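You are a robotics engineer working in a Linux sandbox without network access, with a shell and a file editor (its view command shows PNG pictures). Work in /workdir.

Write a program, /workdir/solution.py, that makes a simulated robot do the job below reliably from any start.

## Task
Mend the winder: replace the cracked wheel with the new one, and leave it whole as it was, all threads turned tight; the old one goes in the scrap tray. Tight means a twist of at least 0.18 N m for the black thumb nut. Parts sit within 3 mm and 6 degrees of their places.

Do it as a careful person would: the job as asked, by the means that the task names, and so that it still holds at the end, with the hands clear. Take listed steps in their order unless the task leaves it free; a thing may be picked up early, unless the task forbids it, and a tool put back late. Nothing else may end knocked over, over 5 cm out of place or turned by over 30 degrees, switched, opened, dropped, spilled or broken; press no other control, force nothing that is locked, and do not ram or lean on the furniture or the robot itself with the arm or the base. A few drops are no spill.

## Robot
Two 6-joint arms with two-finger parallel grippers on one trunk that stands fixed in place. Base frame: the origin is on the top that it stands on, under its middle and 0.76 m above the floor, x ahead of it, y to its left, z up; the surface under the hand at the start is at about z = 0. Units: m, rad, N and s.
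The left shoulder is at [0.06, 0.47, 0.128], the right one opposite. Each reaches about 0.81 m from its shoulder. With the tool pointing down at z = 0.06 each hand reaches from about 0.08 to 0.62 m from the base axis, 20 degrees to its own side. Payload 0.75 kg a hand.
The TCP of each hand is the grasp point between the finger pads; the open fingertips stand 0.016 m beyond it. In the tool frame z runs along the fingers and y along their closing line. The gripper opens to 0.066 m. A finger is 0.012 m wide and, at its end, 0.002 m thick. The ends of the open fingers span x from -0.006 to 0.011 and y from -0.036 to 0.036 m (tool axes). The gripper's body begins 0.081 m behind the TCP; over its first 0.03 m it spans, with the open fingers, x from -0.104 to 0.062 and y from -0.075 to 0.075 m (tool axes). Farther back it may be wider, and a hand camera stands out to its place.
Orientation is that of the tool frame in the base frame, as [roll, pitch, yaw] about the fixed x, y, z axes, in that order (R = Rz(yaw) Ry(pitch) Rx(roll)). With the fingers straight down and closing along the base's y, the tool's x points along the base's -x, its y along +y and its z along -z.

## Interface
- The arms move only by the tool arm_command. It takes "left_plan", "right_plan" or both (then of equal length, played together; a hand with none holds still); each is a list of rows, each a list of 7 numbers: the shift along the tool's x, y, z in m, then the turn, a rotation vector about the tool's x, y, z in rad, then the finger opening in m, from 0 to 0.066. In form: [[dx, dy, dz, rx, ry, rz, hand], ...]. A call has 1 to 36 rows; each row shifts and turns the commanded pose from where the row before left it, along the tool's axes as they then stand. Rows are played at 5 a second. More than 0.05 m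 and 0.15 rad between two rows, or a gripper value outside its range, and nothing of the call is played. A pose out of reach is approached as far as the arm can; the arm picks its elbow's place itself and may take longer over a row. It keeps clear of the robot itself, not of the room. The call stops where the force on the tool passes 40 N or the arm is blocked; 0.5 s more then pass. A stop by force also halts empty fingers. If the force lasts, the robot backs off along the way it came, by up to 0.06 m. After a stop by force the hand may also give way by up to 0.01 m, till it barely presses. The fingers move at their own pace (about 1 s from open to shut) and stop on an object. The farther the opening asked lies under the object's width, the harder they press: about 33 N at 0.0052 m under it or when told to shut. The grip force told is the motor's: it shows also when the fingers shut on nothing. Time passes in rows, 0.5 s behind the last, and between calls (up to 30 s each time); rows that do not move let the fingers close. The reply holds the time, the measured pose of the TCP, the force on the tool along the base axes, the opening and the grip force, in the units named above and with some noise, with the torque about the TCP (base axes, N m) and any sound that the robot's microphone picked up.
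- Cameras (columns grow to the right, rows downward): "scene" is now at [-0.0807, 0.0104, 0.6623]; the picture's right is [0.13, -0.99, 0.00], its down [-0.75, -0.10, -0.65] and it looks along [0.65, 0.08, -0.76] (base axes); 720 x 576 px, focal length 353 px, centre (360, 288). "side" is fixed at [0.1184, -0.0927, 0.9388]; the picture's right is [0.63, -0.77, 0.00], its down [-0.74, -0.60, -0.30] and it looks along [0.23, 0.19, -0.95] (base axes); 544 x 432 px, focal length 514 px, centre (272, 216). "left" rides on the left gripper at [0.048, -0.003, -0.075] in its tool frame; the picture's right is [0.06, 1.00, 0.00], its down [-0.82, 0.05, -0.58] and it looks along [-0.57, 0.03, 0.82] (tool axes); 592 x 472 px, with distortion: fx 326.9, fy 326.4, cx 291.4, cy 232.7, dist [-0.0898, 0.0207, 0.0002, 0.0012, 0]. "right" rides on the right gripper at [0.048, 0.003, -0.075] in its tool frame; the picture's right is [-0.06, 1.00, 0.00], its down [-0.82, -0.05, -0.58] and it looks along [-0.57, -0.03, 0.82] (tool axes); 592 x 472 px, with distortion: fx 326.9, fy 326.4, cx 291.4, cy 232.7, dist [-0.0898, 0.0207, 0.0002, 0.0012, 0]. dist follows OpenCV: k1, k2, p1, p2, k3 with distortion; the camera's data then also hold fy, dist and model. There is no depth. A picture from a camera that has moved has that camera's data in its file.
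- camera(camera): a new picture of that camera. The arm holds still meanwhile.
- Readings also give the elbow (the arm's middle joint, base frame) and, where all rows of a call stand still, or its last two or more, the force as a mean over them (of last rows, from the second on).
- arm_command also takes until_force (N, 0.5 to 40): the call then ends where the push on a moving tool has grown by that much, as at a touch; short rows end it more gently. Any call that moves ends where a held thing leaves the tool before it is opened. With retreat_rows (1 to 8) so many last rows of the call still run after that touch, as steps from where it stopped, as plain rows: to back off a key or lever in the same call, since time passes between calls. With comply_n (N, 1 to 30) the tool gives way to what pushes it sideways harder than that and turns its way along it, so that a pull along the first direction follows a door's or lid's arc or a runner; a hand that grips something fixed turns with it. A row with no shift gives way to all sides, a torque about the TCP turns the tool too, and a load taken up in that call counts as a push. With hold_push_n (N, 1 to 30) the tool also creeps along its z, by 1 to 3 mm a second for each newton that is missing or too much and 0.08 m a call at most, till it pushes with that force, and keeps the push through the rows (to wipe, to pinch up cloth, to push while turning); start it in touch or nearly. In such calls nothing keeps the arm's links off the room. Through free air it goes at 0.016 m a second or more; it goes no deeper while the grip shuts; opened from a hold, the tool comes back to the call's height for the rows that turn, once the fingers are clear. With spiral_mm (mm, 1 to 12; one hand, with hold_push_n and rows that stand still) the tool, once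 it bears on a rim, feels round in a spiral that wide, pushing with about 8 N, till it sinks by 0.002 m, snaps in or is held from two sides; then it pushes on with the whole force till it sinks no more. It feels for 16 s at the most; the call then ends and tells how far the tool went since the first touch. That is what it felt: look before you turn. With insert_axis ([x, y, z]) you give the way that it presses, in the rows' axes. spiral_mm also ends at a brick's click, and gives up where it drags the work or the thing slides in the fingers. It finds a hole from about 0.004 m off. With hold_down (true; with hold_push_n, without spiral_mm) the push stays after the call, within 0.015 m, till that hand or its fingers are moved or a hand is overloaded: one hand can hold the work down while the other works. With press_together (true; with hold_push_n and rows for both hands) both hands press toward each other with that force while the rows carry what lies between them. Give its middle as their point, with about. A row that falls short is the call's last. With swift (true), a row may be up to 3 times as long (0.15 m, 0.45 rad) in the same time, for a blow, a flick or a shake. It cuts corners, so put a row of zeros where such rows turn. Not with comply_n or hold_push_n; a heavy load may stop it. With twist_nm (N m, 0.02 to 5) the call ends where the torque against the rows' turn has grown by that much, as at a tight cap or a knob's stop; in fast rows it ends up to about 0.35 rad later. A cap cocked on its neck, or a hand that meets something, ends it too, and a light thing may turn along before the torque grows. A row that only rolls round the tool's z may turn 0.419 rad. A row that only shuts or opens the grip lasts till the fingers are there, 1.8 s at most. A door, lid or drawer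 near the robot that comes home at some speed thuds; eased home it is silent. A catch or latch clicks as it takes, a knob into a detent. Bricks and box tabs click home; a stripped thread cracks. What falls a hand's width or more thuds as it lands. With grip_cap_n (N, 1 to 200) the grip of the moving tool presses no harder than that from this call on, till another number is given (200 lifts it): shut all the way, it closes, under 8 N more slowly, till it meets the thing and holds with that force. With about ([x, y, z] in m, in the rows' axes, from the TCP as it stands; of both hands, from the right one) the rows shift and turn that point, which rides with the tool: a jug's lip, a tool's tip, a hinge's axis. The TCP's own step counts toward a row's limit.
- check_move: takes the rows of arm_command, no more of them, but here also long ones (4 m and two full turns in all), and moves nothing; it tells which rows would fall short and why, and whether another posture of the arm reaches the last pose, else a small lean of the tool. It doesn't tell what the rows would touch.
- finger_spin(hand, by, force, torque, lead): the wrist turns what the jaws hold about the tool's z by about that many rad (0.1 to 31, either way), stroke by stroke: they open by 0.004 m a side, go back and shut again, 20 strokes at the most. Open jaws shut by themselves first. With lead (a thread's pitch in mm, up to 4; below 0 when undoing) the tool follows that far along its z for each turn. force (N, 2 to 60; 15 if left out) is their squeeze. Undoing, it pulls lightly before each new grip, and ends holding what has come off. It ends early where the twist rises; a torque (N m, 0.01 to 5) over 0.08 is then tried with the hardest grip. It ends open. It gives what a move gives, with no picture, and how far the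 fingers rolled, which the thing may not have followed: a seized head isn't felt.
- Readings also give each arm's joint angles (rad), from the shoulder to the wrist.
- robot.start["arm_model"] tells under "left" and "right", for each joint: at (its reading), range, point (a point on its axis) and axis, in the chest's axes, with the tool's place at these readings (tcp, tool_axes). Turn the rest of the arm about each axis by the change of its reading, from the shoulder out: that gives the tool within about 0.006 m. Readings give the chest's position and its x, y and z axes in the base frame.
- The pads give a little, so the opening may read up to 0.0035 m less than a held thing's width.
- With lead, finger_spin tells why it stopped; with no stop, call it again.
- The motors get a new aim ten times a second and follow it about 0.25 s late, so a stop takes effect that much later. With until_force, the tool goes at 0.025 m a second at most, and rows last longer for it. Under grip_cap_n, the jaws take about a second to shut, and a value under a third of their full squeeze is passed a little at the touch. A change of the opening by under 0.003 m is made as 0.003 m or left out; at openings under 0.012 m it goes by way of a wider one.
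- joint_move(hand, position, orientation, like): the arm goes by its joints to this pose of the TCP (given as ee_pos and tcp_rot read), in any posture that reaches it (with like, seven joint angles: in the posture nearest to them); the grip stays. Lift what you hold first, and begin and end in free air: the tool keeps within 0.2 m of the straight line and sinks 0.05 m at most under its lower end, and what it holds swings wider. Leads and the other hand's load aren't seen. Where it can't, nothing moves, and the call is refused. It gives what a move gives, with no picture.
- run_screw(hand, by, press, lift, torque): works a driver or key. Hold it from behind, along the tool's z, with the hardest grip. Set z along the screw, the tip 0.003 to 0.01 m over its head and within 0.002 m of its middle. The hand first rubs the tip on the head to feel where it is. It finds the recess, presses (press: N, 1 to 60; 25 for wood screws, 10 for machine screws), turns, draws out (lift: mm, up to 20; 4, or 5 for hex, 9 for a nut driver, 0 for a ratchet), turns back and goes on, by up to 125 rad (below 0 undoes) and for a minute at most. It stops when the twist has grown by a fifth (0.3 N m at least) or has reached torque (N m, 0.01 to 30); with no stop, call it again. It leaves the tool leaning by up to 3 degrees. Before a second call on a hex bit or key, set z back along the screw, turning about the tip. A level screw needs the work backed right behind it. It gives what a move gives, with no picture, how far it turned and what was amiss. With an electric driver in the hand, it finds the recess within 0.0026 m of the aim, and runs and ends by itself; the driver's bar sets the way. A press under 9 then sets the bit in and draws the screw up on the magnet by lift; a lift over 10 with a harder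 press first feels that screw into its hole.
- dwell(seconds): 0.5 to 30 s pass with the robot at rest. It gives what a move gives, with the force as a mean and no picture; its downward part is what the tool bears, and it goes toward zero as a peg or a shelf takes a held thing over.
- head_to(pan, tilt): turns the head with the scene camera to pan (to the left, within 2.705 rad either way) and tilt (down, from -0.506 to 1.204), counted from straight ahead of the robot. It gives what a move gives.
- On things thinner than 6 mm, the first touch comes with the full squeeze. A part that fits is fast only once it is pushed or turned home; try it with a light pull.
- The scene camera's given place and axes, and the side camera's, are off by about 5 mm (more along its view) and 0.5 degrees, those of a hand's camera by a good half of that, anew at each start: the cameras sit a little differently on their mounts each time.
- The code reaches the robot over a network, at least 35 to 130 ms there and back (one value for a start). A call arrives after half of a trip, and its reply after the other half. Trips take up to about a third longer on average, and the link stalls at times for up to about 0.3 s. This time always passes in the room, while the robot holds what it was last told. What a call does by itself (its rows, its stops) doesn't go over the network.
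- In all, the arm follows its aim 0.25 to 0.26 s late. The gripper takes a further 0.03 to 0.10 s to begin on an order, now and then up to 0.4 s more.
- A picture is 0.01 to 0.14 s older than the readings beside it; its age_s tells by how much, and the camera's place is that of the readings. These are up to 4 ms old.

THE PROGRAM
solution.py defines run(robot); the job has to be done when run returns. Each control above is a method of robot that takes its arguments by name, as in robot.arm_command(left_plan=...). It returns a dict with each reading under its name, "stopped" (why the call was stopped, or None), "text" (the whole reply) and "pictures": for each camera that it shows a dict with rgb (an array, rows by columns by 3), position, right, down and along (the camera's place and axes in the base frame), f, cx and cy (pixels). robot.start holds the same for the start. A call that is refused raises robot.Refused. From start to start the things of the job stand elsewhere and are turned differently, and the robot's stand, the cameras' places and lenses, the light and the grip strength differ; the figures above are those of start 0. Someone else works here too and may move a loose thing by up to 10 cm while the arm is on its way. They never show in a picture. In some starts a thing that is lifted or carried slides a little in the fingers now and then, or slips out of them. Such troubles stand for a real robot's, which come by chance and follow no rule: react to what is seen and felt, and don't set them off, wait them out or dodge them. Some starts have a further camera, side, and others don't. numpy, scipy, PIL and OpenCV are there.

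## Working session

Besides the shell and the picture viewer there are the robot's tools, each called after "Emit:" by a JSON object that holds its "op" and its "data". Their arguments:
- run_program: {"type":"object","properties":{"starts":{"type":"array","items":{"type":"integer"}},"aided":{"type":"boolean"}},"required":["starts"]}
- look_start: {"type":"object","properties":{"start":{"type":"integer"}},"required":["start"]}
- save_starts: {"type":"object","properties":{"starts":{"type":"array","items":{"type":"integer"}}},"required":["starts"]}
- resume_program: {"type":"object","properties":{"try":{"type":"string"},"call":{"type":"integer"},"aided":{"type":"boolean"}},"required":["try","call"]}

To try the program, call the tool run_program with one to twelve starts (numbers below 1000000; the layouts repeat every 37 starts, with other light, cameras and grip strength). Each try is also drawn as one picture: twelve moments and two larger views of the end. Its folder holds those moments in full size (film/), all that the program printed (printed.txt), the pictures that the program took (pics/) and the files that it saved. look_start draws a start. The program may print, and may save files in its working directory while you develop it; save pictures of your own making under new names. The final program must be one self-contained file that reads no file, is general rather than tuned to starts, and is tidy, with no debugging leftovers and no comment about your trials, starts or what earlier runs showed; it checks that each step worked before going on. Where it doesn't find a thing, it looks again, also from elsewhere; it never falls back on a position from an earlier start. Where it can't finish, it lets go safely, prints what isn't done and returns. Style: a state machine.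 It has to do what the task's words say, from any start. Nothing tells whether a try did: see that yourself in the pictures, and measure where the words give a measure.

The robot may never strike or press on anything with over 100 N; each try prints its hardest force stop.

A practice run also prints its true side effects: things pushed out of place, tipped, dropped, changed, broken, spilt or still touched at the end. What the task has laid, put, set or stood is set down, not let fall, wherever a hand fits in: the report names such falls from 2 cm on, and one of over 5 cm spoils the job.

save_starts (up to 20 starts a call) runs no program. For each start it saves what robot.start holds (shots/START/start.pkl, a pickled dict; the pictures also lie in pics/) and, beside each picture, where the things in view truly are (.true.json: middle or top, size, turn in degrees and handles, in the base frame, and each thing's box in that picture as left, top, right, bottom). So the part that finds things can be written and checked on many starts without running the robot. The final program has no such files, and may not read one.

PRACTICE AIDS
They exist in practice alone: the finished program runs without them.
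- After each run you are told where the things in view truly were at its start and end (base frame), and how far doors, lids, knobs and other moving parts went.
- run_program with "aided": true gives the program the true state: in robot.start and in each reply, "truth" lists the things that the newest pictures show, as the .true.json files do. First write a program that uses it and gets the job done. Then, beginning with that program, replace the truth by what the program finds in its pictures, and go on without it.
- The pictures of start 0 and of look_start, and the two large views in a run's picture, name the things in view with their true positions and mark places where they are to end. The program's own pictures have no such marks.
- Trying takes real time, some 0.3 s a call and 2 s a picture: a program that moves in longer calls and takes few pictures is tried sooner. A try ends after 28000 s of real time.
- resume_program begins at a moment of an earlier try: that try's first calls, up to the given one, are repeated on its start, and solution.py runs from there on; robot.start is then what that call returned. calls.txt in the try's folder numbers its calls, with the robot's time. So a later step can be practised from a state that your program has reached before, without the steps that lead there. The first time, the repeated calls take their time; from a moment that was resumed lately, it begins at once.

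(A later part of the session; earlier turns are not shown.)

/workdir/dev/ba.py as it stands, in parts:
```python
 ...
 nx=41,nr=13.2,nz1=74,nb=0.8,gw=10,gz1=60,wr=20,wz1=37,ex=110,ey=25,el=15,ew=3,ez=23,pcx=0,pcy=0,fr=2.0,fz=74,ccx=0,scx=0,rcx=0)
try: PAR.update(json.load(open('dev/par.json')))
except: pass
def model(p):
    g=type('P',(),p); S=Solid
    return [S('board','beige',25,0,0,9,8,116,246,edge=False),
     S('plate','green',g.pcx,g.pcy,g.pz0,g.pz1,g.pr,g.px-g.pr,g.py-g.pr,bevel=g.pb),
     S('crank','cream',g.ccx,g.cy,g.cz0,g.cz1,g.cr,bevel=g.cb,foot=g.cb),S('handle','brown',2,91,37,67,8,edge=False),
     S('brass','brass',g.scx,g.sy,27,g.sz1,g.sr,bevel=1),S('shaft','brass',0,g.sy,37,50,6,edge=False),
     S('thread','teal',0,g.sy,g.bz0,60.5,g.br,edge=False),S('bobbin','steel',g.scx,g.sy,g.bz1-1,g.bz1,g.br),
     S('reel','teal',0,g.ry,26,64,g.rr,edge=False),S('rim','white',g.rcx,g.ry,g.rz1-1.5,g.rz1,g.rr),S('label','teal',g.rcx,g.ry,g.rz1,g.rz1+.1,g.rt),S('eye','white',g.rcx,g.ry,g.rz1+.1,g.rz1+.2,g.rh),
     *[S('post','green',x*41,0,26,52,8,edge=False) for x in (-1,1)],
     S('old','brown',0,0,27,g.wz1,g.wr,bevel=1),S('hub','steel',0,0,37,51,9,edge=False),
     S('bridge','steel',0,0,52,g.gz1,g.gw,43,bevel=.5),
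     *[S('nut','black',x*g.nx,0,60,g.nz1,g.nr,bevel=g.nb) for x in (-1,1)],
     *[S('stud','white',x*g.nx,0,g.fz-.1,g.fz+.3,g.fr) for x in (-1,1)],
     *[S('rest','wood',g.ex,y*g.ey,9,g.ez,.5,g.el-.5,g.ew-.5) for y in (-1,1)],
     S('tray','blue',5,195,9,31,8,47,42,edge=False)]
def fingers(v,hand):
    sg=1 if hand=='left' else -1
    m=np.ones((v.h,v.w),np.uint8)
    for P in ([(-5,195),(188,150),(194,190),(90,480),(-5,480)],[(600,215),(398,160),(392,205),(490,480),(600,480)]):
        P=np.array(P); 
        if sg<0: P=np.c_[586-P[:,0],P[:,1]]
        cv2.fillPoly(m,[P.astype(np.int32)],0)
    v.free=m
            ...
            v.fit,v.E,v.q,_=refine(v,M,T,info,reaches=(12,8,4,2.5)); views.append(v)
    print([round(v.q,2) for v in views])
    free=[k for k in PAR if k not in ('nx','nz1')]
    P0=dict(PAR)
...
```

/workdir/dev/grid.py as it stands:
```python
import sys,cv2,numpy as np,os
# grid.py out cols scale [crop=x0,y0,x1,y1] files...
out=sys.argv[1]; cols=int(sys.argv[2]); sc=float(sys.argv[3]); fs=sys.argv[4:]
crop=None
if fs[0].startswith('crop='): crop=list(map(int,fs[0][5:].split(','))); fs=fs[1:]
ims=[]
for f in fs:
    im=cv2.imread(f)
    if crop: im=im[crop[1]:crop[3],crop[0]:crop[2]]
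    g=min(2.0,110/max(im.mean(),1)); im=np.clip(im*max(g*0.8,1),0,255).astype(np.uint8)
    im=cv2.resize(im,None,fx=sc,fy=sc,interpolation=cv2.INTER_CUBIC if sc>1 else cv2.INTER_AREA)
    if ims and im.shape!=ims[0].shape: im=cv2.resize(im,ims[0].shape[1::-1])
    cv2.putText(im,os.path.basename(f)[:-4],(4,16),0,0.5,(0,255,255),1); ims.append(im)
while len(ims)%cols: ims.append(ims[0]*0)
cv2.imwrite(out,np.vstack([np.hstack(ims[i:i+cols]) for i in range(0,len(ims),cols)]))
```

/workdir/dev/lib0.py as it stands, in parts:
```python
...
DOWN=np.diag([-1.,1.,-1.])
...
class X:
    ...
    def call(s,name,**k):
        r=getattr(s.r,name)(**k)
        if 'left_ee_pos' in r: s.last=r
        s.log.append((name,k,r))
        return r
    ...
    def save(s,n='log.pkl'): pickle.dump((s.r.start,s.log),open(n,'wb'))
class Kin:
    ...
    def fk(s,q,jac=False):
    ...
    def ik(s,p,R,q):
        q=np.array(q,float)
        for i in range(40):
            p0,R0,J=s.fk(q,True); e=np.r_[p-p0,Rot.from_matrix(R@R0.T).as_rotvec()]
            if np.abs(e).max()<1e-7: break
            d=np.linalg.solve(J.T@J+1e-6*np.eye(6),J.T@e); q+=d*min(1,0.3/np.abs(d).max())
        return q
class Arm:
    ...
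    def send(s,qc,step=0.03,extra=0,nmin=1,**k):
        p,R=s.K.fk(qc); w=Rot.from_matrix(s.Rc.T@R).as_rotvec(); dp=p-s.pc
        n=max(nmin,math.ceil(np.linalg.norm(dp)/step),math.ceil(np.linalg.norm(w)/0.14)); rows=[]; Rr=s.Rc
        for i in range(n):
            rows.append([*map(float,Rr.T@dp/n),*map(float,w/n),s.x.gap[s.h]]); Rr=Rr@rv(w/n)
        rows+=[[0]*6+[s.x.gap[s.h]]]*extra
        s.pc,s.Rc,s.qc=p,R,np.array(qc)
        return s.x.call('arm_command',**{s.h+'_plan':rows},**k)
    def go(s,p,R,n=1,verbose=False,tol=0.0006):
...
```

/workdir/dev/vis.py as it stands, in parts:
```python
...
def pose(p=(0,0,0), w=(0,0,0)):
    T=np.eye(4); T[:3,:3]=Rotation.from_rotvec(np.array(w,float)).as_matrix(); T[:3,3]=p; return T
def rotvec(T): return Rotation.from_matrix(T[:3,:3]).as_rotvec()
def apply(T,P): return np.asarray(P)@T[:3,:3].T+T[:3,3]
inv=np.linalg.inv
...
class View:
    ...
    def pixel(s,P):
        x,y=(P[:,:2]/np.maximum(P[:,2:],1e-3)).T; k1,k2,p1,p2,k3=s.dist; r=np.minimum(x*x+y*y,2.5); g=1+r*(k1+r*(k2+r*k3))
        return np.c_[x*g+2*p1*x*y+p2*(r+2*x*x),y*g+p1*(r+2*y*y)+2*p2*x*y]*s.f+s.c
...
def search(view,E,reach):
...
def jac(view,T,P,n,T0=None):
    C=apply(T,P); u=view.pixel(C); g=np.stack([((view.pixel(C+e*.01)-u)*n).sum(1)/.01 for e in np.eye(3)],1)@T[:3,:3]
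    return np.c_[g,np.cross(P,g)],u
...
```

View /workdir/dev/a.png

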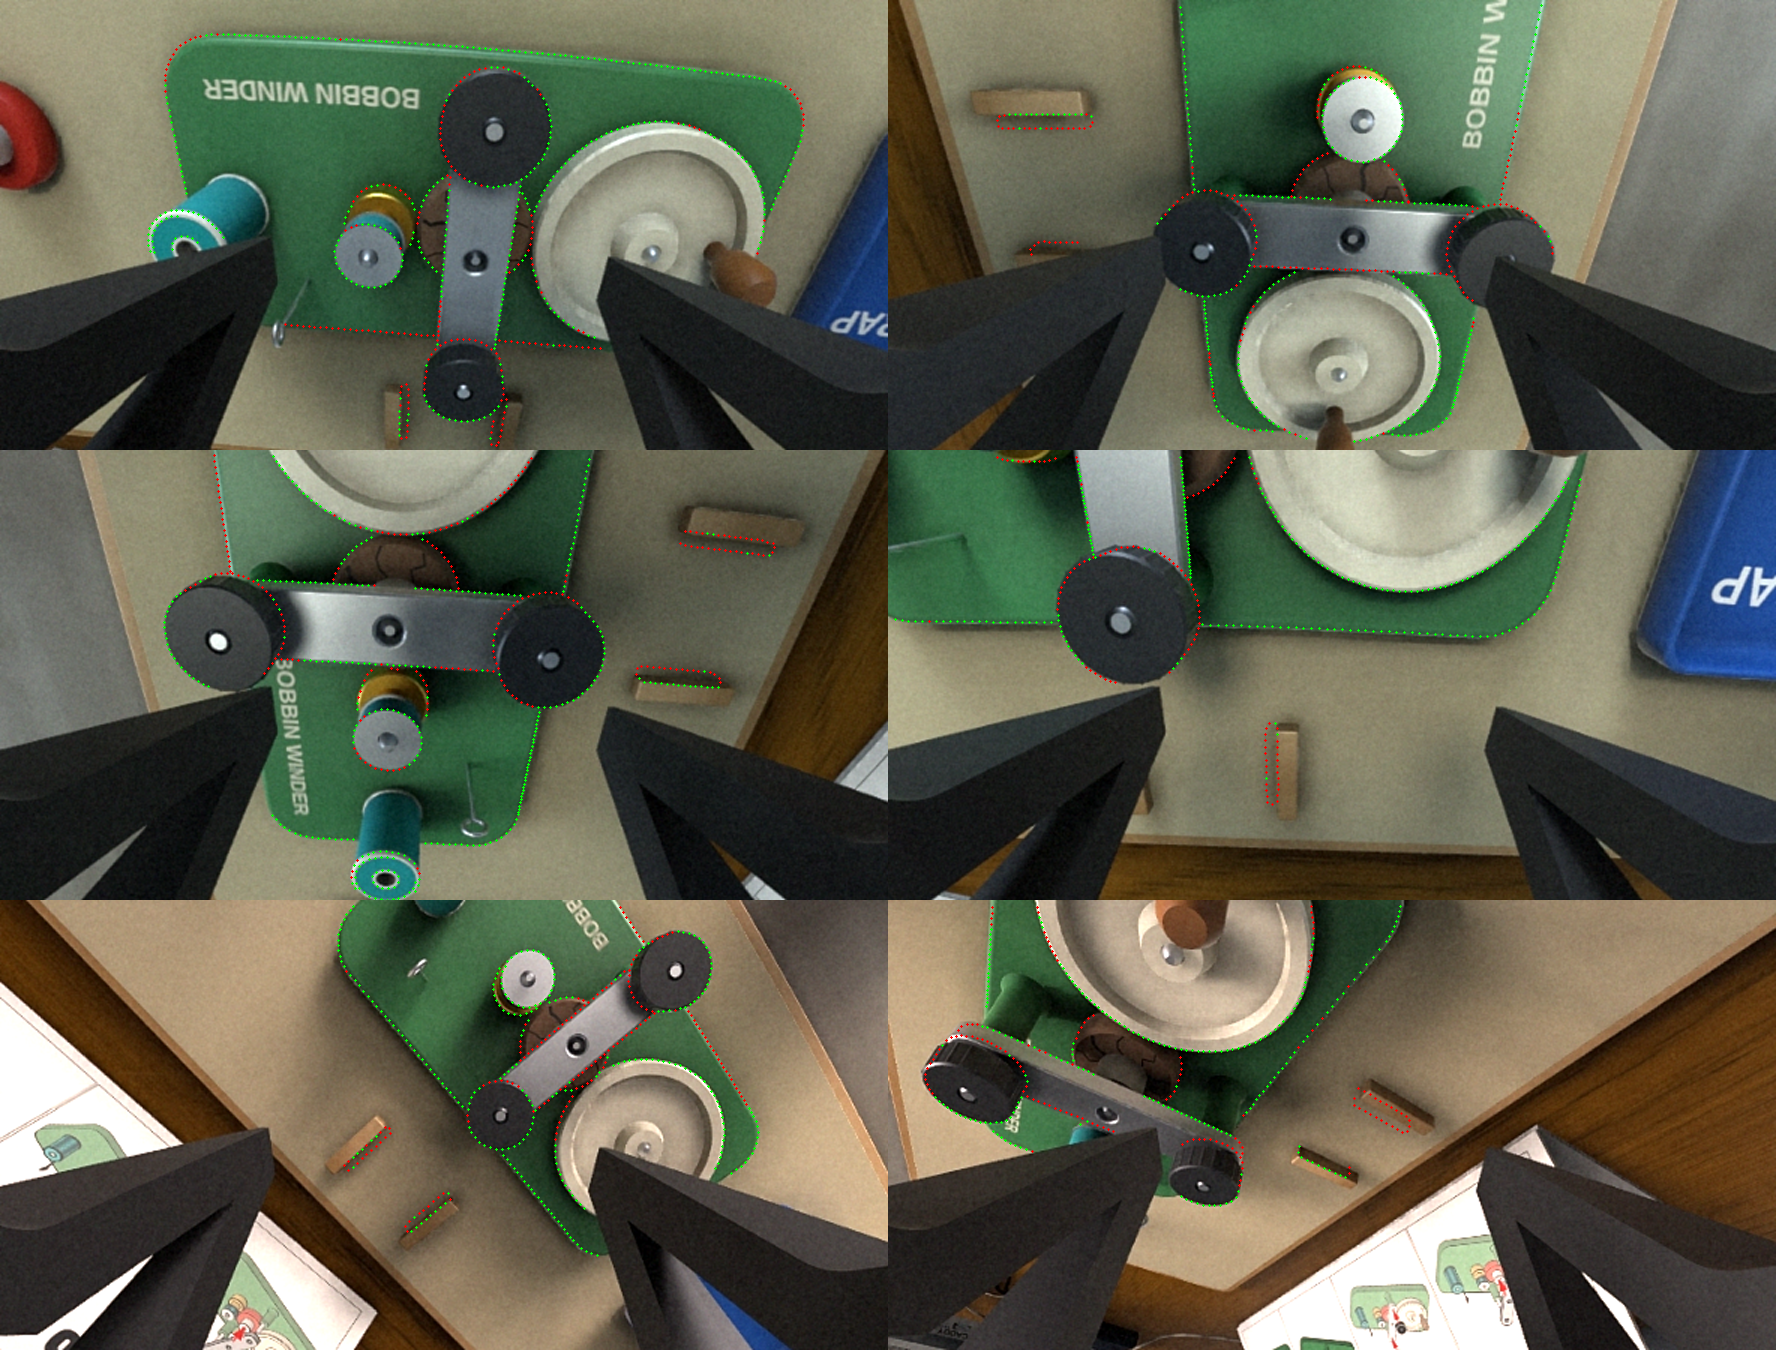

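```bash
cd /workdir; python3 - <<'E'
import json
p=json.load(open('dev/par.json')); p.update(ex=113,ey=30,el=16,ew=3,ez=23,bz1=62,rz1=66,gz1=59.5,nz1=74.5,pz1=25,pb=3,pr=17,pz0=13,cz0=26.5,cz1=38,sz1=39,cb=1.2,fz=74,fr=2.2,gw=10,gl=53,gz0=52,nz0=60,sz0=27)
json.dump(p,open('dev/par.json','w'))
s=open('dev/ba.py').read()
s=s.replace("if k not in ('nx','nz1')]","if k not in ('nx','bz1','bz0','pb','cb','nb')]")
s=s.replace("S('bridge','steel',0,0,52,g.gz1,g.gw,43,bevel=.5)","S('bridge','steel',0,0,g.gz0,g.gz1,g.gw,g.gl-g.gw,bevel=.5)").replace("x*g.nx,0,60,g.nz1","x*g.nx,0,g.nz0,g.nz1").replace("g.sy,27,g.sz1","g.sy,g.sz0,g.sz1").replace("g.fz-.1,g.fz+.3","g.fz+.9,g.fz+1")
s=s.replace("print([round(v.q,2) for v in views])","print(np.array([v.q for v in views]))")
s=s.replace("(188,150),(194,190)","(188,145),(196,190)").replace("(600,215),(398,160),(392,205)","(600,205),(398,152),(388,205)")
open('dev/ba.py','w').write(s)
E
python3 dev/ba.py >/dev/null; python3 dev/ba.py; cat > dev/an2.py <<'E'
import sys,pickle; sys.path.insert(0,'dev')
from vis import *
import lib0
np.set_printoptions(precision=1,suppress=True,linewidth=200)
for tag,T,T0,fit,q,last in pickle.load(open('dev/fits.pkl','rb')):
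    h=tag[1]; tool=np.eye(4); tool[:3,:3]=Rotation.from_euler('xyz',last[h+'_tcp_rot']).as_matrix(); tool[:3,3]=np.array(last[h+'_ee_pos'])*1000
    W=T@T0; cam=W@inv(fit); true=cam@inv(T)@tool
    print(tag[0],h[0],'%5.1f'%tag[2],'%.2f'%q,tool[:3,3].round(0),'yaw %4.0f'%np.degrees(rotvec(tool@np.diag([-1,1,-1,1.]))[2]),'dp',true[:3,3]-tool[:3,3],'dw',np.degrees(rotvec(true@inv(tool))))
E
python3 dev/an2.py
```

```text
[0.7  0.77 0.73 0.77 0.81 0.83 0.86 0.88 0.9  0.84 0.84 0.84 0.81 0.82 0.74 0.74 0.73 0.78 0.77 0.86 0.76 0.86 0.87 0.89 0.87 0.87 0.79 0.81 0.8  0.88 0.84 0.78 0.84 0.9  0.86 0.85 0.82 0.87 0.88
 0.78 0.79 0.88 0.88 0.9  0.87 0.86 0.5  0.85 0.86 0.82 0.86 0.84 0.86]
px=54.96(0.05) py=109.95(0.10) pr=19.19(0.11) pz0=12.98(0.49) pz1=23.23(0.14) cy=60.84(0.05) cr=39.98(0.04) cz0=24.69(0.18) cz1=37.77(0.11) sy=-32.81(0.03) sr=12.09(0.04) sz1=39.52(0.57) br=10.15(0.02) ry=-87.93(0.08) rr=12.44(0.03) rz1=65.75(0.09) rt=11.01(0.02) rh=4.88(0.03) nr=13.47(0.02) nz1=74.22(0.09) gw=9.90(0.02) gz1=58.79(0.12) wr=20.06(0.04) wz1=37.15(0.23) ex=114.88(0.12) ey=30.06(0.04) el=18.72(0.08) ew=4.60(0.04) ez=14.74(0.20) pcx=-0.07(0.04) pcy=-0.09(0.05) fr=1.86(3.00) fz=72.81(3.00) ccx=-0.25(0.03) scx=0.02(0.03) rcx=-0.07(0.04) gl=53.60(0.13) gz0=52.06(0.10) nz0=64.19(0.11) sz0=37.06(0.21)
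[0.81 0.78 0.75 0.77 0.79 0.86 0.86 0.88 0.88 0.87 0.84 0.83 0.82 0.84 0.78 0.78 0.77 0.82 0.79 0.86 0.78 0.86 0.88 0.87 0.86 0.87 0.8  0.82 0.8  0.88 0.84 0.8  0.84 0.9  0.88 0.86 0.83 0.88 0.87
 0.8  0.81 0.89 0.89 0.89 0.88 0.86 0.52 0.83 0.85 0.83 0.9  0.84 0.87]
003 l   4.0 0.81 [299.   4. 162.] yaw    0 dp [-4.3 -5.9 -3. ] dw [-1.7 -0.7  0.1]
003 l   6.7 0.78 [301.  -4. 126.] yaw    0 dp [-3.  -6.3 -2.2] dw [-2.  -0.6  0.1]
003 l  35.4 0.75 [302.  -3. 118.] yaw    0 dp [-3.  -6.3 -2.9] dw [-1.9 -0.6  0.1]
003 l  38.5 0.77 [327.  -1. 122.] yaw   89 dp [-3.8 -4.1 -3.5] dw [-2.2 -0.3 -0. ]
003 l  44.6 0.79 [332.  -0. 120.] yaw  -90 dp [-3.4 -7.5 -2.7] dw [-1.4  0.1  0.1]
003 l  47.7 0.86 [378.  48. 101.] yaw   -1 dp [-1.3 -5.9 -3.2] dw [-1.7  0.1  0. ]
004 l   9.4 0.86 [283.  18. 125.] yaw   -0 dp [2.7 5.4 3.2] dw [-0.5  3.9  0.3]
004 l  10.8 0.88 [326.  -5. 162.] yaw   -0 dp [2.9 6.2 2.9] dw [-0.7  3.6 -0.7]
004 l  12.0 0.88 [321.   2. 138.] yaw   -0 dp [3.1 6.2 1.5] dw [-0.5  4.1  0.1]
004 l  13.3 0.87 [343.  28. 190.] yaw    0 dp [1.9 5.8 4. ] dw [-1.   3.2 -0.8]
004 l  20.2 0.84 [303. -27. 128.] yaw   45 dp [1.4 7.8 3.2] dw [-0.8  3.7 -0.4]
004 l  21.5 0.83 [292.   6. 157.] yaw   45 dp [1.7 7.3 3.2] dw [-0.7  3.9 -0.3]
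004 l  22.8 0.82 [317. -11. 140.] yaw   45 dp [2.1 8.2 4.4] dw [-0.9  3.4 -1.2]
004 l  24.3 0.84 [319. -18. 189.] yaw   45 dp [2.2 8.  3.7] dw [-1.1  3.5 -0.9]
004 l  31.1 0.78 [297.  -3. 122.] yaw   90 dp [-0.4  7.   3.3] dw [-0.9  3.9 -0. ]
004 l  32.4 0.78 [333. -12. 162.] yaw   90 dp [0.3 8.4 4.1] dw [-1.2  3.6 -0.9]
004 l  33.7 0.77 [324.  -4. 133.] yaw   90 dp [-0.1  7.1  4.1] dw [-1.2  3.7 -0.3]
004 l  35.1 0.82 [305.  -9. 190.] yaw   90 dp [1.4 8.7 4.2] dw [-1.2  3.7 -1.5]
004 l  42.2 0.79 [305.  12. 125.] yaw   45 dp [1.  7.5 3.4] dw [-1.2  3.9 -0.1]
004 l  43.5 0.86 [302. -24. 160.] yaw   45 dp [2.3 8.4 3.6] dw [-0.7  3.6 -1.1]
004 l  44.8 0.78 [324.   6. 138.] yaw   45 dp [1.4 8.  5.4] dw [-1.7  3.5 -0.7]
004 l  46.2 0.86 [308.   5. 191.] yaw   45 dp [1.9 8.3 1.7] dw [-0.5  3.9 -0.5]
004 l  53.5 0.88 [288.   6. 125.] yaw   -0 dp [3.1 5.6 3. ] dw [-0.5  4.   0.1]
004 l  54.6 0.87 [284.  -1. 159.] yaw   -0 dp [3.6 6.2 2.8] dw [-0.5  4.  -0.3]
004 l  55.9 0.86 [310. -18. 140.] yaw   -0 dp [4. 7. 3.] dw [-0.5  3.9 -1. ]
004 l  57.8 0.87 [369.  53. 184.] yaw   -0 dp [2.2 6.7 1.8] dw [-1.3  3.3 -1. ]
004 l  65.5 0.80 [315. -22. 185.] yaw  -45 dp [3.4 5.2 2.7] dw [-0.6  3.5 -0.8]
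004 l  67.2 0.82 [313. -16. 106.] yaw  -45 dp [3.  3.7 3.6] dw [-0.3  3.9 -0.2]
004 l  68.4 0.80 [305. -10. 142.] yaw  -45 dp [3.5 3.6 4. ] dw [-0.2  3.9 -0.1]
004 l  69.7 0.88 [296.  15. 192.] yaw  -45 dp [4.  4.2 3. ] dw [-0.4  3.9 -0.2]
004 l  76.7 0.84 [324.  17. 126.] yaw  -90 dp [1.1 2.4 3.1] dw [-0.7  3.5  0.1]
004 l  78.0 0.80 [321. -13. 159.] yaw  -90 dp [2.5 3.2 3.4] dw [-0.6  3.6 -0.7]
004 l  79.1 0.84 [304.   8. 140.] yaw  -90 dp [2.1 2.8 3.1] dw [-0.3  3.8  0.2]
004 l  80.4 0.90 [297.  26. 191.] yaw  -90 dp [2.4 3.3 2.8] dw [-0.2  3.8  0. ]
004 l  87.4 0.88 [302.   8. 124.] yaw -130 dp [-0.6  2.3  3.7] dw [-0.8  3.4  0.2]
004 l  88.6 0.86 [313.   1. 160.] yaw -130 dp [-0.4  2.9  3.9] dw [-0.8  3.3 -0.3]
004 l  89.7 0.83 [309.   1. 137.] yaw -130 dp [-0.6  2.9  2.2] dw [-0.6  3.5  0.1]
004 l  91.2 0.88 [328.  33. 192.] yaw -130 dp [0.3 3.3 4. ] dw [-1.2  3.3 -0.3]
004 l  98.7 0.87 [307.  20. 122.] yaw  -60 dp [2.1 2.9 2.9] dw [-0.6  3.6  0.2]
004 l 100.0 0.80 [329.   0. 158.] yaw  -60 dp [2.8 3.7 3.6] dw [-0.6  3.7 -0.5]
004 l 101.0 0.81 [317.  -1. 140.] yaw  -60 dp [3.6 4.  3.2] dw [-0.7  3.9 -0.7]
004 l 102.5 0.89 [289.  15. 184.] yaw  -60 dp [3.8 3.8 4.9] dw [-0.8  3.8 -0.6]
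004 l 109.8 0.89 [293.  12. 126.] yaw   -0 dp [2.7 5.4 2.7] dw [-0.6  4.   0.1]
004 l 111.2 0.89 [334.  -5. 158.] yaw    0 dp [2.7 6.2 3. ] dw [-0.7  3.5 -0.7]
004 l 112.5 0.88 [284.   9. 143.] yaw   -0 dp [3.5 5.1 4.1] dw [-0.8  3.9 -0.2]
004 l 113.9 0.86 [336.  43. 191.] yaw   -0 dp [2.2 5.6 2.4] dw [-0.9  3.6 -0.3]
004 l 118.1 0.52 [281.  26. 110.] yaw   89 dp [-1.8  4.6  3.7] dw [1.6 2.  2.2]
004 l 122.9 0.83 [266.   1. 134.] yaw   -4 dp [ 5.9  9.  -1. ] dw [0.7 4.4 1.4]
004 l 127.8 0.85 [317.  90. 120.] yaw  -88 dp [3.1 1.3 4.9] dw [-1.9  2.6  1.1]
004 l 132.0 0.83 [300.  90. 131.] yaw  -59 dp [4.4 4.6 1.6] dw [-0.7  2.9  1.4]
004 r 137.8 0.90 [ 295. -184.  160.] yaw   -0 dp [-0.8 -0.6  1.7] dw [1.6 0.9 3.5]
004 r 145.2 0.84 [299. -98. 162.] yaw    0 dp [-0.6 -1.3  3.1] dw [1.1 1.1 3.6]
004 r 147.9 0.87 [315.   1. 133.] yaw    0 dp [-0.7 -1.2  3.2] dw [1.4 1.  3.8]
```

```bash
cd /workdir; cat > dev/an3.py <<'E'
import sys,pickle; sys.path.insert(0,'dev')
from vis import *
import lib0
from scipy.optimize import least_squares
np.set_printoptions(precision=1,suppress=True,linewidth=200)
st,log=pickle.load(open('runs/004_start6/log.pkl','rb')); K=lib0.Kin(st,'left')
# play state
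def play(w):
    q=np.array(st['left_joint angles'])[K.J]; z=np.zeros(6); out={}
    for n,k,r in log:
        if 't' not in r: continue
        q2=np.array(r['left_joint angles'])[K.J]; z=np.clip(z-(q2-q)/w,-1,1); q=q2; out[r['t']]=z.copy()
    return out
Z=play(0.006)
D=[]
for tag,T,T0,fit,q,last in pickle.load(open('dev/fits.pkl','rb')):
    if tag[0]!='004' or tag[1]!='left' or q<.7: continue
    h='left'; tool=np.eye(4); tool[:3,:3]=Rotation.from_euler('xyz',last[h+'_tcp_rot']).as_matrix(); tool[:3,3]=np.array(last[h+'_ee_pos'])*1000
    cam=T@T0@inv(fit); true=cam@inv(T)@tool
    qq=K.ik(tool[:3,3]/1000,tool[:3,:3],np.array(last['left_joint angles'])[K.J]); D.append((qq,true,Z[last['t']],tag))
def res(x,mode):
    out=[]
    for q,true,z,tag in D:
        p,R=K.fk(q+x[:6]+(x[6:12]*z if mode>0 else 0)); T=np.eye(4); T[:3,:3]=R; T[:3,3]=p*1000
        T=T@pose(x[12:15],x[15:18]); T[:3,3]+=x[18:21]*(mode>1)
        out.append(np.r_[true[:3,3]-T[:3,3],np.degrees(rotvec(true@inv(T)))*2])
    return np.r_[np.ravel(out),x*1e-2]
for mode in (0,1,2):
    s=least_squares(res,np.zeros(21),args=(mode,)); x=s.x; r=s.fun[:-21].reshape(-1,6)
    print('mode',mode,'off mrad',x[:6]*1000,'play',x[6:12]*1000,'cam',x[12:15],x[15:18]*1000,'base',x[18:]); print('  rms',np.round(r.std(0)*[1,1,1,.5,.5,.5],2).tolist())
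E
python3 dev/an3.py
```

```text
mode 0 off mrad [-28.9  -1.8  -4.3  61.7  25.1 -51.2] play [ 0. -0.  0. -0.  0. -0.] cam [-2.3  1.1 -0.7] [ -1.1   4.2 -23.2] base [0. 0. 0.]
  rms [0.63, 0.37, 0.58, 0.18, 0.19, 0.11]
mode 1 off mrad [-28.9  -1.6  -4.2  61.8  25.   32.5] play [0.4 0.1 0.1 0.2 0.1 0.7] cam [-2.4  0.9 -0.8] [-1.1  4.1 60.6] base [0. 0. 0.]
  rms [0.6, 0.39, 0.57, 0.18, 0.19, 0.11]
mode 2 off mrad [-23.8  -4.1  -3.3  61.8  26.3   8.5] play [0.4 0.  0.2 0.3 0.  0.7] cam [-2.3  1.  -0.8] [-1.2  4.2 31.6] base [ 2.6  0.9 -1.1]
  rms [0.6, 0.39, 0.56, 0.16, 0.19, 0.11]
```

```bash
cd /workdir; cat > dev/e3.py <<'E'
def run(robot):
    x=X(robot); h='left'
    try:
        A=Arm(x,'left'); B=Arm(x,'right')
        B.go([0.22,-0.36,0.22],DOWN)
        A.go([0.30,0.03,0.15],DOWN,n=2)
        base=A.q(); qc=A.qc.copy()
        np.set_printoptions(precision=1)
        for j,amp in enumerate((0.0015,0.004,0.002,0.002,0.002,0.002)):
            out=[]
            n=14 if j!=1 else 18
            for d in [1]*(n//2+2)+[-1]*(n+2)+[1]*n:
                qc[j]+=d*amp; A.send(qc); q=A.q(); out.append(((qc[j]-base[j])*1000,(q[j]-base[j])*1000))
            print('J',j); o=np.array(out); print(' q',o[:,1]); print(' e',o[:,0]-o[:,1])
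            for k in range(2):
                x.call('dwell',seconds=2); print(' dwell',(A.q()-base)*1000)
    finally: x.save()
E
cat dev/lib0.py dev/e3.py > solution.py
```

```text
(no output)
```

Emit:
{"op": "run_program", "data": {"starts": [3]}}

```text
start 3: the program ran to its end; ended at 225 s after 259 calls; force stops 0; side effects: none; picture: runs/005_start3/film.png
truly, at the start (base frame, m): crank wheel middle [0.315, 0.061, 0.047], turned -90.0 degrees; winder spindle middle [0.315, -0.033, 0.046], turned -90.0 degrees; teal bobbin middle [0.315, -0.033, 0.056], turned -90.0 degrees; teal cotton reel middle [0.315, -0.088, 0.046], turned -90.0 degrees; new wheel middle [0.295, -0.185, 0.022], turned -90.0 degrees; steel bridge middle [0.315, 0.0, 0.056], turned -90.0 degrees; black thumb nut middle [0.274, 0.0, 0.067], turned -90.0 degrees; black thumb nut middle [0.356, 0.0, 0.067], turned -90.0 degrees; cracked wheel middle [0.315, 0.0, 0.039], turned -90.0 degrees; scrap tray top [0.32, 0.195, 0.013], turned -90.0 degrees; scrap tray middle [0.32, 0.195, 0.02], turned -90.0 degrees; bobbin winder middle [0.315, 0.0, 0.042], turned -90.0 degrees; beige work board middle [0.34, 0.0, 0.012], turned -90.0 degrees; sewing thread middle [0.263, -0.217, 0.0]; leaflet middle [0.624, -0.054, 0.133], turned -99.0 degrees; crumpled tissue middle [0.618, 0.271, 0.008], its own corners [[0.61, 0.295, 0.0], [0.6, 0.259, 0.0], [0.626, 0.251, 0.0], [0.641, 0.287, 0.0]], 56% lying open
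truly, at the end (base frame, m): crank wheel middle [0.315, 0.061, 0.047], turned -90.0 degrees; winder spindle middle [0.315, -0.033, 0.046], turned -90.0 degrees; teal bobbin middle [0.315, -0.033, 0.056], turned -90.0 degrees; teal cotton reel middle [0.315, -0.088, 0.046], turned -90.0 degrees; new wheel middle [0.295, -0.185, 0.022], turned -90.0 degrees; steel bridge middle [0.315, 0.0, 0.056], turned -90.0 degrees; black thumb nut middle [0.274, 0.0, 0.067], turned -90.0 degrees; black thumb nut middle [0.356, 0.0, 0.067], turned -90.0 degrees; cracked wheel middle [0.315, 0.0, 0.039], turned -90.0 degrees; scrap tray top [0.32, 0.195, 0.013], turned -90.0 degrees; bobbin winder middle [0.315, 0.0, 0.042], turned -90.0 degrees; beige work board middle [0.34, 0.0, 0.012], turned -90.0 degrees; scrap tray middle [0.32, 0.195, 0.02], turned -90.0 degrees; wrist strap middle [0.276, -0.43, 0.002]; charging cable plug middle [0.325, -0.448, 0.003], turned -54.0 degrees; sewing thread middle [0.263, -0.217, 0.0]
8.4 -24.8 -23.  -17.6  -6.9  -6.6]
 e [-14.2  -9.7  -5.3  -1.1   2.8   6.4  10.2  12.1  13.7   6.1   9.5   5.4   1.3  -2.5  -6.5 -10.3 -14.3 -18.1 -21.9 -26.  -29.6 -32.8 -34.8 -36.4 -34.  -33.  -36.7 -35.9 -39.4 -33.8 -30.5 -26.5 -22.1
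 -17.7 -13.6  -8.8  -4.7  -0.6   3.3   6.4   9.9  12.4   9.7  10.2  10.6  12.8  11.4   4.7   8.4]
 dwell [ 9.  -5.4  3.7 -0.5 -0.4 -4.6]
 dwell [ 9.  -5.2  3.8 -0.5 -1.2 -4.6]
J 2
 q [  3.9   6.7   6.9   7.2   9.   11.3  18.2  18.4  19.   18.2  17.9  18.1  18.1  14.1  13.8  11.1   7.5   6.7   3.6   2.4  -1.6  -1.9  -8.6  -8.5 -13.1 -13.6 -12.2 -10.3  -8.9  -2.9  -2.7   2.3   2.4
   2.1   2.1   5.5  10.9  12.1  15.5]
 e [ 7.8  7.   8.7 10.4 10.6 10.3  5.4  7.3  8.7  7.4  5.7  3.5  1.5  3.5  1.8  2.5  4.1  2.9  4.   3.3  5.3  3.5  8.2  6.2  8.8 11.3 11.9 11.9 12.6  8.5 10.3  7.3  9.2 11.6 13.5 12.2  8.7  9.6  8.1]
 dwell [ 9.6  3.5 15.7 -1.1 -0.6 -4.3]
 dwell [ 9.6  3.3 17.5 -1.1 -1.2 -4.3]
J 3
 q [-1.3 -1.3 -1.3  8.5  9.1  9.1  9.1  9.1 19.1 19.1 13.8 13.8 13.8 13.8  8.6  8.6  3.2  3.   2.1 -3.5 -3.6 -3.6 -8.8 -8.8 -9.  -9.  -9.  -9.  -9.  -9.  -0.2 -1.7 -1.6  0.5  0.6  0.6 10.4 10.5 10.5]
 e [ 7.3  9.3 11.3  3.5  4.9  6.9  8.9 10.9  3.   1.   4.2  2.2  0.2 -1.8  1.4 -0.6  2.8  1.  -0.1  3.5  1.6 -0.4  2.8  0.8 -1.   1.   3.   5.   7.   9.   2.2  5.7  7.7  7.5  9.5 11.4  3.6  5.5  7.5]
 dwell [ 9.3  5.4 21.  10.5 -7.  -5.8]
 dwell [ 9.3  5.5 21.2 10.5 -7.  -5.8]
J 4
 q [ -7.   -5.   -4.9  -3.9  -3.9  -3.1  13.5  14.1  14.1  14.1  14.8  15.8  11.3  11.2   5.6   0.6   0.5   0.5   0.5  -6.7  -6.6  -6.7  -7.1 -13.6 -14.8 -14.8 -14.9 -13.5 -13.5 -13.5 -13.2 -12.1 -12.2
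  -7.8  -1.2  -0.6   3.9   4.    4. ]
 e [  1.8   1.8   3.7   4.7   6.7   7.9  -6.6  -5.2  -3.2  -5.2  -8.  -11.   -8.4 -10.4  -6.7  -3.8  -5.7  -7.7  -9.7  -4.5  -6.5  -8.4 -10.   -5.5  -6.3  -4.3  -2.3  -1.7   0.3   2.3   4.    5.    7.
   4.6   0.    1.4  -1.1   0.8   2.8]
 dwell [ 9.6  7.  20.7 12.2  5.1 -5.7]
 dwell [ 9.7  7.  20.7 12.3  5.2 -5.6]
J 5
 q [ -5.7  -5.7   0.4   0.4   0.4   0.4   7.6   7.6   7.7   7.7   7.7   7.7   7.7   7.7  -0.6  -0.2  -0.2  -0.2  -0.4  -7.3  -7.4  -7.4  -7.3 -16.1 -16.1 -15.7 -15.7 -15.8 -15.8  -7.4  -7.4  -7.4  -7.4
  -7.4  -2.   -2.   -2.    3.    2.9]
 e [ 0.9  2.9 -1.2  0.8  2.8  4.8 -0.4  1.6  3.5  1.5 -0.5 -2.5 -4.5 -6.5 -0.2 -2.6 -4.6 -6.6 -8.4 -3.5 -5.4 -7.4 -9.4 -2.7 -4.7 -3.1 -1.1  1.   3.  -3.3 -1.3  0.6  2.6  4.6  1.2  3.2  5.2  2.2  4.3]
 dwell [ 8.4  9.5 12.3 15.4 16.2  3.6]
 dwell [ 8.5  9.8 11.2 15.4 16.3  3.7]
```

```bash
cd /workdir; head -c 1700 runs/005*/printed.txt
```

```text
J 0
 q [  0.1  -0.3   0.5   1.3   3.8   4.9   6.4   9.7  10.2  10.4  10.3  10.    6.9   5.8   3.8   3.7   0.6   0.6  -2.2  -2.1  -2.2  -3.3  -8.  -10.1 -10.1 -10.5 -10.9 -10.7 -10.1  -8.5  -7.6  -4.9  -4.2
  -2.8   0.2   0.5   3.    3.3   5.3]
 e [-2.  -0.2  0.6  1.3  0.2  0.7  0.6 -1.2 -0.1 -1.9 -3.3 -4.5 -2.9 -3.3 -2.8 -4.2 -2.6 -4.1 -2.8 -4.4 -5.8 -6.2 -3.  -2.3 -3.8 -2.  -0.   1.2  2.1  2.1  2.6  1.5  2.3  2.3  0.8  2.   1.   2.2  1.7]
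 dwell [  5.8 -15.5   4.4  -0.3  -1.3  -6.2]
 dwell [  6.5 -16.1   4.   -0.2  -1.3  -5.9]
J 1
 q [-16.  -16.5 -16.9 -17.1 -17.  -16.6 -16.4 -14.3 -11.9  -0.3   0.3   0.4   0.5   0.3   0.3   0.2   0.1  -0.1  -0.3  -0.1  -0.6  -1.4  -3.4  -5.8 -12.2 -17.2 -17.5 -22.3 -22.8 -32.4 -39.7 -39.6 -40.1
 -40.5 -40.6 -41.4 -41.5 -41.5 -41.4 -40.6 -40.1 -38.6 -31.9 -28.4 -24.8 -23.  -17.6  -6.9  -6.6]
 e [-14.2  -9.7  -5.3  -1.1   2.8   6.4  10.2  12.1  13.7   6.1   9.5   5.4   1.3  -2.5  -6.5 -10.3 -14.3 -18.1 -21.9 -26.  -29.6 -32.8 -34.8 -36.4 -34.  -33.  -36.7 -35.9 -39.4 -33.8 -30.5 -26.5 -22.1
 -17.7 -13.6  -8.8  -4.7  -0.6   3.3   6.4   9.9  12.4   9.7  10.2  10.6  12.8  11.4   4.7   8.4]
 dwell [ 9.  -5.4  3.7 -0.5 -0.4 -4.6]
 dwell [ 9.  -5.2  3.8 -0.5 -1.2 -4.6]
J 2
 q [  3.9   6.7   6.9   7.2   9.   11.3  18.2  18.4  19.   18.2  17.9  18.1  18.1  14.1  13.8  11.1   7.5   6.7   3.6   2.4  -1.6  -1.9  -8.6  -8.5 -13.1 -13.6 -12.2 -10.3  -8.9  -2.9  -2.7   2.3   2.4
   2.1   2.1   5.5  10.9  12.1  15.5]
 e [ 7.8  7.   8.7 10.4 10.6 10.3  5.4  7.3  8.7  7.4  5.7  3.5  1.5  3.5  1.8  2.5  4.1  2.9  4.   3.3  5.3  3.5  8.2  6.2  8.8 11.3 11.9 11.9 12.6  8.5 10.3  7.3  9.2 11.6 13.5 12.2  8.7  9.6  8.1]
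 dwell [ 9.6  3.5 15.7 -1.1 -0.6 -4.3]
 
```

```bash
cd /workdir; P=runs/003_start0/pics; python3 dev/grid.py dev/a.png 2 3 crop=140,140,440,260 $P/062_left.png $P/064_left.png $P/066_left.png $P/069_left.png
```

```text
(no output)
```

View /workdir/dev/a.png

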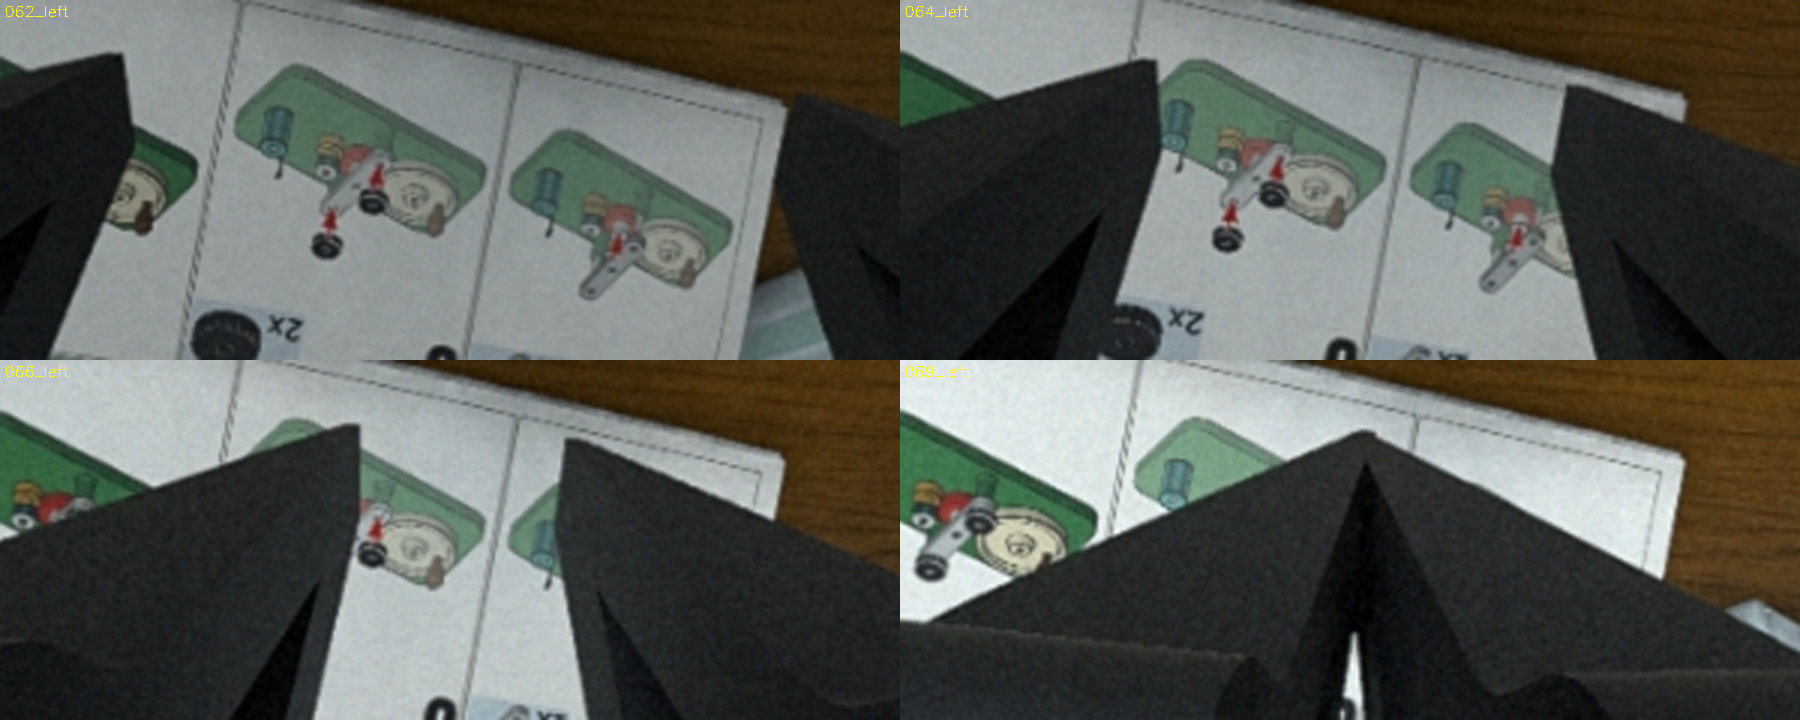

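```bash
cd /workdir; cat > dev/fing.py <<'E'
import sys,pickle; sys.path.insert(0,'dev')
from vis import *
from scipy.optimize import least_squares
np.set_printoptions(precision=2,suppress=True,linewidth=200)
def toolT(r,h):
    T=np.eye(4); T[:3,:3]=Rotation.from_euler('xyz',r[h+'_tcp_rot']).as_matrix(); T[:3,3]=np.array(r[h+'_ee_pos'])*1000; return T
groups=[]
for s in range(37):
    S=pickle.load(open(f'shots/{s}/start.pkl','rb'))
    for h in ('left','right'):
        v=View(S['pictures'][h]); v.M=inv(toolT(S,h))@v.T; v.gap=S[h+'_finger_gap']*1000; groups.append([v]); v.h_=h
for h in ('left','right'):
    Ms=np.array([g[0].M for g in groups if g[0].h_==h]); print(h,Ms.mean(0)[:3].round(4).tolist(),Ms.std(0)[:3,3]); 
print(sorted({(float(g[0].f[0]),float(g[0].c[0]),g[0].w) for g in groups})[::6])
for f,gi in (('runs/003_start0',0),('runs/004_start6',12)):
  st,log=pickle.load(open(f+'/log.pkl','rb')); last=st
  for n,k,r in log[-24:]:
    if n!='camera': last=r; continue
    if k['camera']=='left' and last['left_finger_gap']>0.01:
        v=View(r['pictures']['left']); v.M=inv(toolT(last,'left'))@v.T; v.gap=last['left_finger_gap']*1000; groups[gi].append(v)
def poly(x): return np.array([[x[0],x[1],-10],[x[2],x[3],x[7]],[x[2],0,x[7]],[x[4],0,x[7]],[x[5],x[6],-10]])
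x=np.array([16,13,6,1.5,-6,-10,0,16.])
SEG=[(0,1,np.linspace(.05,.9,20)),(2,3,np.linspace(.2,.8,8)),(3,4,np.linspace(.1,.95,14))]
def pts(x,gap):
    p=poly(x); P=[];D=[]
    for sg in (1,-1):
        q=(p+[0,gap/2,0])*[1,sg,1]
        for a,b,w in SEG: P.append(q[a]+w[:,None]*(q[b]-q[a])); D.append(np.tile((q[b]-q[a])*sg,(len(w),1)))
    return np.vstack(P),np.vstack(D)
m=np.zeros((len(groups),6))
for it,reach in enumerate((20,12,6,3,3,3)):
    H=np.eye(8)*1e-3; g=np.zeros(8); keep=[]
    for gi,G in enumerate(groups):
        JJ=[];KK=[];rr=[];ww=[]
        for v in G:
            T=inv(v.M)@pose(m[gi,:3],m[gi,3:]); P,D=pts(x,v.gap); uv=v.pixel(apply(T,P)); t=v.pixel(apply(T,P+D*.001))-uv; t/=np.linalg.norm(t,axis=1)[:,None]
            n=np.c_[-t[:,1],t[:,0]]; E=dict(uv=uv,n=n,ci=np.tile([15.,15,15],(len(P),1)),co=np.tile([80.,80,80],(len(P),1)))
            off,st=search(v,E,reach); J,u=jac(v,T,P,n)
            KK.append(np.stack([((pts(x+e*.01,v.gap)[0]-P)/.01*J[:,:3]).sum(1) for e in np.eye(8)],1)); JJ.append(J); rr.append(off); ww.append(np.clip(st/6,0,1)**2*(st>2)/(1+(off/(reach/3))**2)**2)
        J,K,r,w=np.vstack(JJ),np.vstack(KK),np.hstack(rr),np.hstack(ww)
        I=np.diag([1/2.0**2]*3+[1/.004**2]*3); A=J.T@(J*w[:,None])+I; B=J.T@(K*w[:,None]); b=J.T@(w*r)-I@m[gi]
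        H+=K.T@(K*w[:,None])-B.T@np.linalg.solve(A,B); g+=K.T@(w*r)-B.T@np.linalg.solve(A,b); keep.append((A,B,b,(np.abs(r)<1).mean()))
    dx=np.linalg.solve(H,g)*(it>0); x+=dx
    for gi,(A,B,b,q) in enumerate(keep): m[gi]+=np.linalg.solve(A,b-B@dx)
    print(x,np.sqrt(np.diag(inv(H))))
print(np.array([k[3] for k in keep])); print(m.mean(0),m.std(0),m[12],m[0])
E
python3 dev/fing.py
```

```text
left [[0.0595, -0.8167, -0.574, 47.4849], [0.9982, 0.0486, 0.0344, -2.8134], [-0.0002, -0.575, 0.8181, -75.1787]] [0.28 0.35 0.13]
right [[-0.0599, -0.8167, -0.574, 47.4881], [0.9982, -0.049, -0.0344, 3.0979], [-0.0001, -0.575, 0.8181, -74.19]] [0.86 0.79 0.22]
[(326.9, 291.4, 592)]
[ 16.   13.    6.    1.5  -6.  -10.    0.   16. ] [0.3  1.76 0.33 2.63 0.24 0.51 0.22 0.24]
[ 16.76  -0.14   4.43  21.87  -3.37 -11.73   1.96  16.38] [0.27 0.93 0.26 1.12 0.24 0.55 0.24 0.24]
[ 17.15   0.55   4.22  25.07  -2.72 -12.59   2.72  17.08] [0.26 1.22 0.24 1.31 0.24 0.54 0.24 0.24]
[ 17.26  -2.28   4.23  20.52  -2.53 -12.61   2.81  17.31] [0.26 1.41 0.24 1.73 0.24 0.49 0.21 0.24]
[ 17.39  -2.72   4.16  19.43  -2.44 -12.47   2.78  17.42] [0.27 1.13 0.24 1.17 0.24 0.47 0.2  0.24]
[ 17.53  -3.09   4.15  18.66  -2.38 -12.48   2.82  17.48] [0.27 0.9  0.24 0.86 0.24 0.45 0.19 0.24]
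[0.33 0.55 0.55 0.64 0.76 0.49 0.77 0.61 0.69 0.43 0.62 0.14 0.35 0.33 0.83 0.68 0.62 0.39 0.75 0.65 0.82 0.67 0.64 0.35 0.51 0.36 0.49 0.32 0.74 0.48 0.68 0.64 0.7  0.39 0.42 0.25 0.63 0.39 0.61
 0.82 0.57 0.57 0.77 0.44 0.48 0.68 0.75 0.57 0.42 0.39 0.68 0.65 0.35 0.57 0.55 0.75 0.62 0.44 0.54 0.27 0.44 0.52 0.57 0.57 0.61 0.67 0.33 0.35 0.52 0.51 0.38 0.44 0.36 0.42]
[ 0.  0.  0.  0.  0. -0.] [1.67 1.6  2.54 0.   0.   0.  ] [ 1.98 -0.63 -1.72  0.    0.   -0.  ] [ 2.14  0.17 -3.64  0.    0.    0.  ]
```

```bash
cd /workdir; python3 - <<'E'
s=open('dev/fing.py').read()
s=s.replace("x=np.array([16,13,6,1.5,-6,-10,0,16.])","x=np.array([14,11,4.3,1.2,-2.8,-12,2,17.])").replace("H=np.eye(8)*1e-3","H=np.diag([1e-3,1,1e-3,100,1e-3,1e-3,1e-3,1e-3])").replace("np.linspace(.05,.9,20)","np.linspace(.3,.92,20)")
s=s.replace("keep.append((A,B,b,(np.abs(r)<1).mean()))","keep.append((A,B,b,(np.abs(r)<1).mean(),r))")
s+='''
print(np.median([k[4][:84] for k in keep],0).round(1)); print(keep[0][4][84:].reshape(-1,84)[:,::3].round(1))
st,log=pickle.load(open('runs/004_start6/log.pkl','rb')); last=st; o=[]
for h in ('left','right'): print((inv(toolT(st,h))@View(st['pictures'][h]).T)[:3,3])
for n,k,r in log:
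    if n!='camera': last=r; continue
    h=k['camera']; o.append((inv(toolT(last,h))@View(r['pictures'][h]).T)[:3,3])
print(np.array(o)[::5].T)
'''
open('dev/fing.py','w').write(s)
E
python3 dev/fing.py | tail -n +8
```

```text
Traceback (most recent call last):
  File "/workdir/dev/fing.py", line 44, in <module>
    for gi,(A,B,b,q) in enumerate(keep): m[gi]+=np.linalg.solve(A,b-B@dx)
           ^^^^^^^^^
ValueError: too many values to unpack (expected 4)
```

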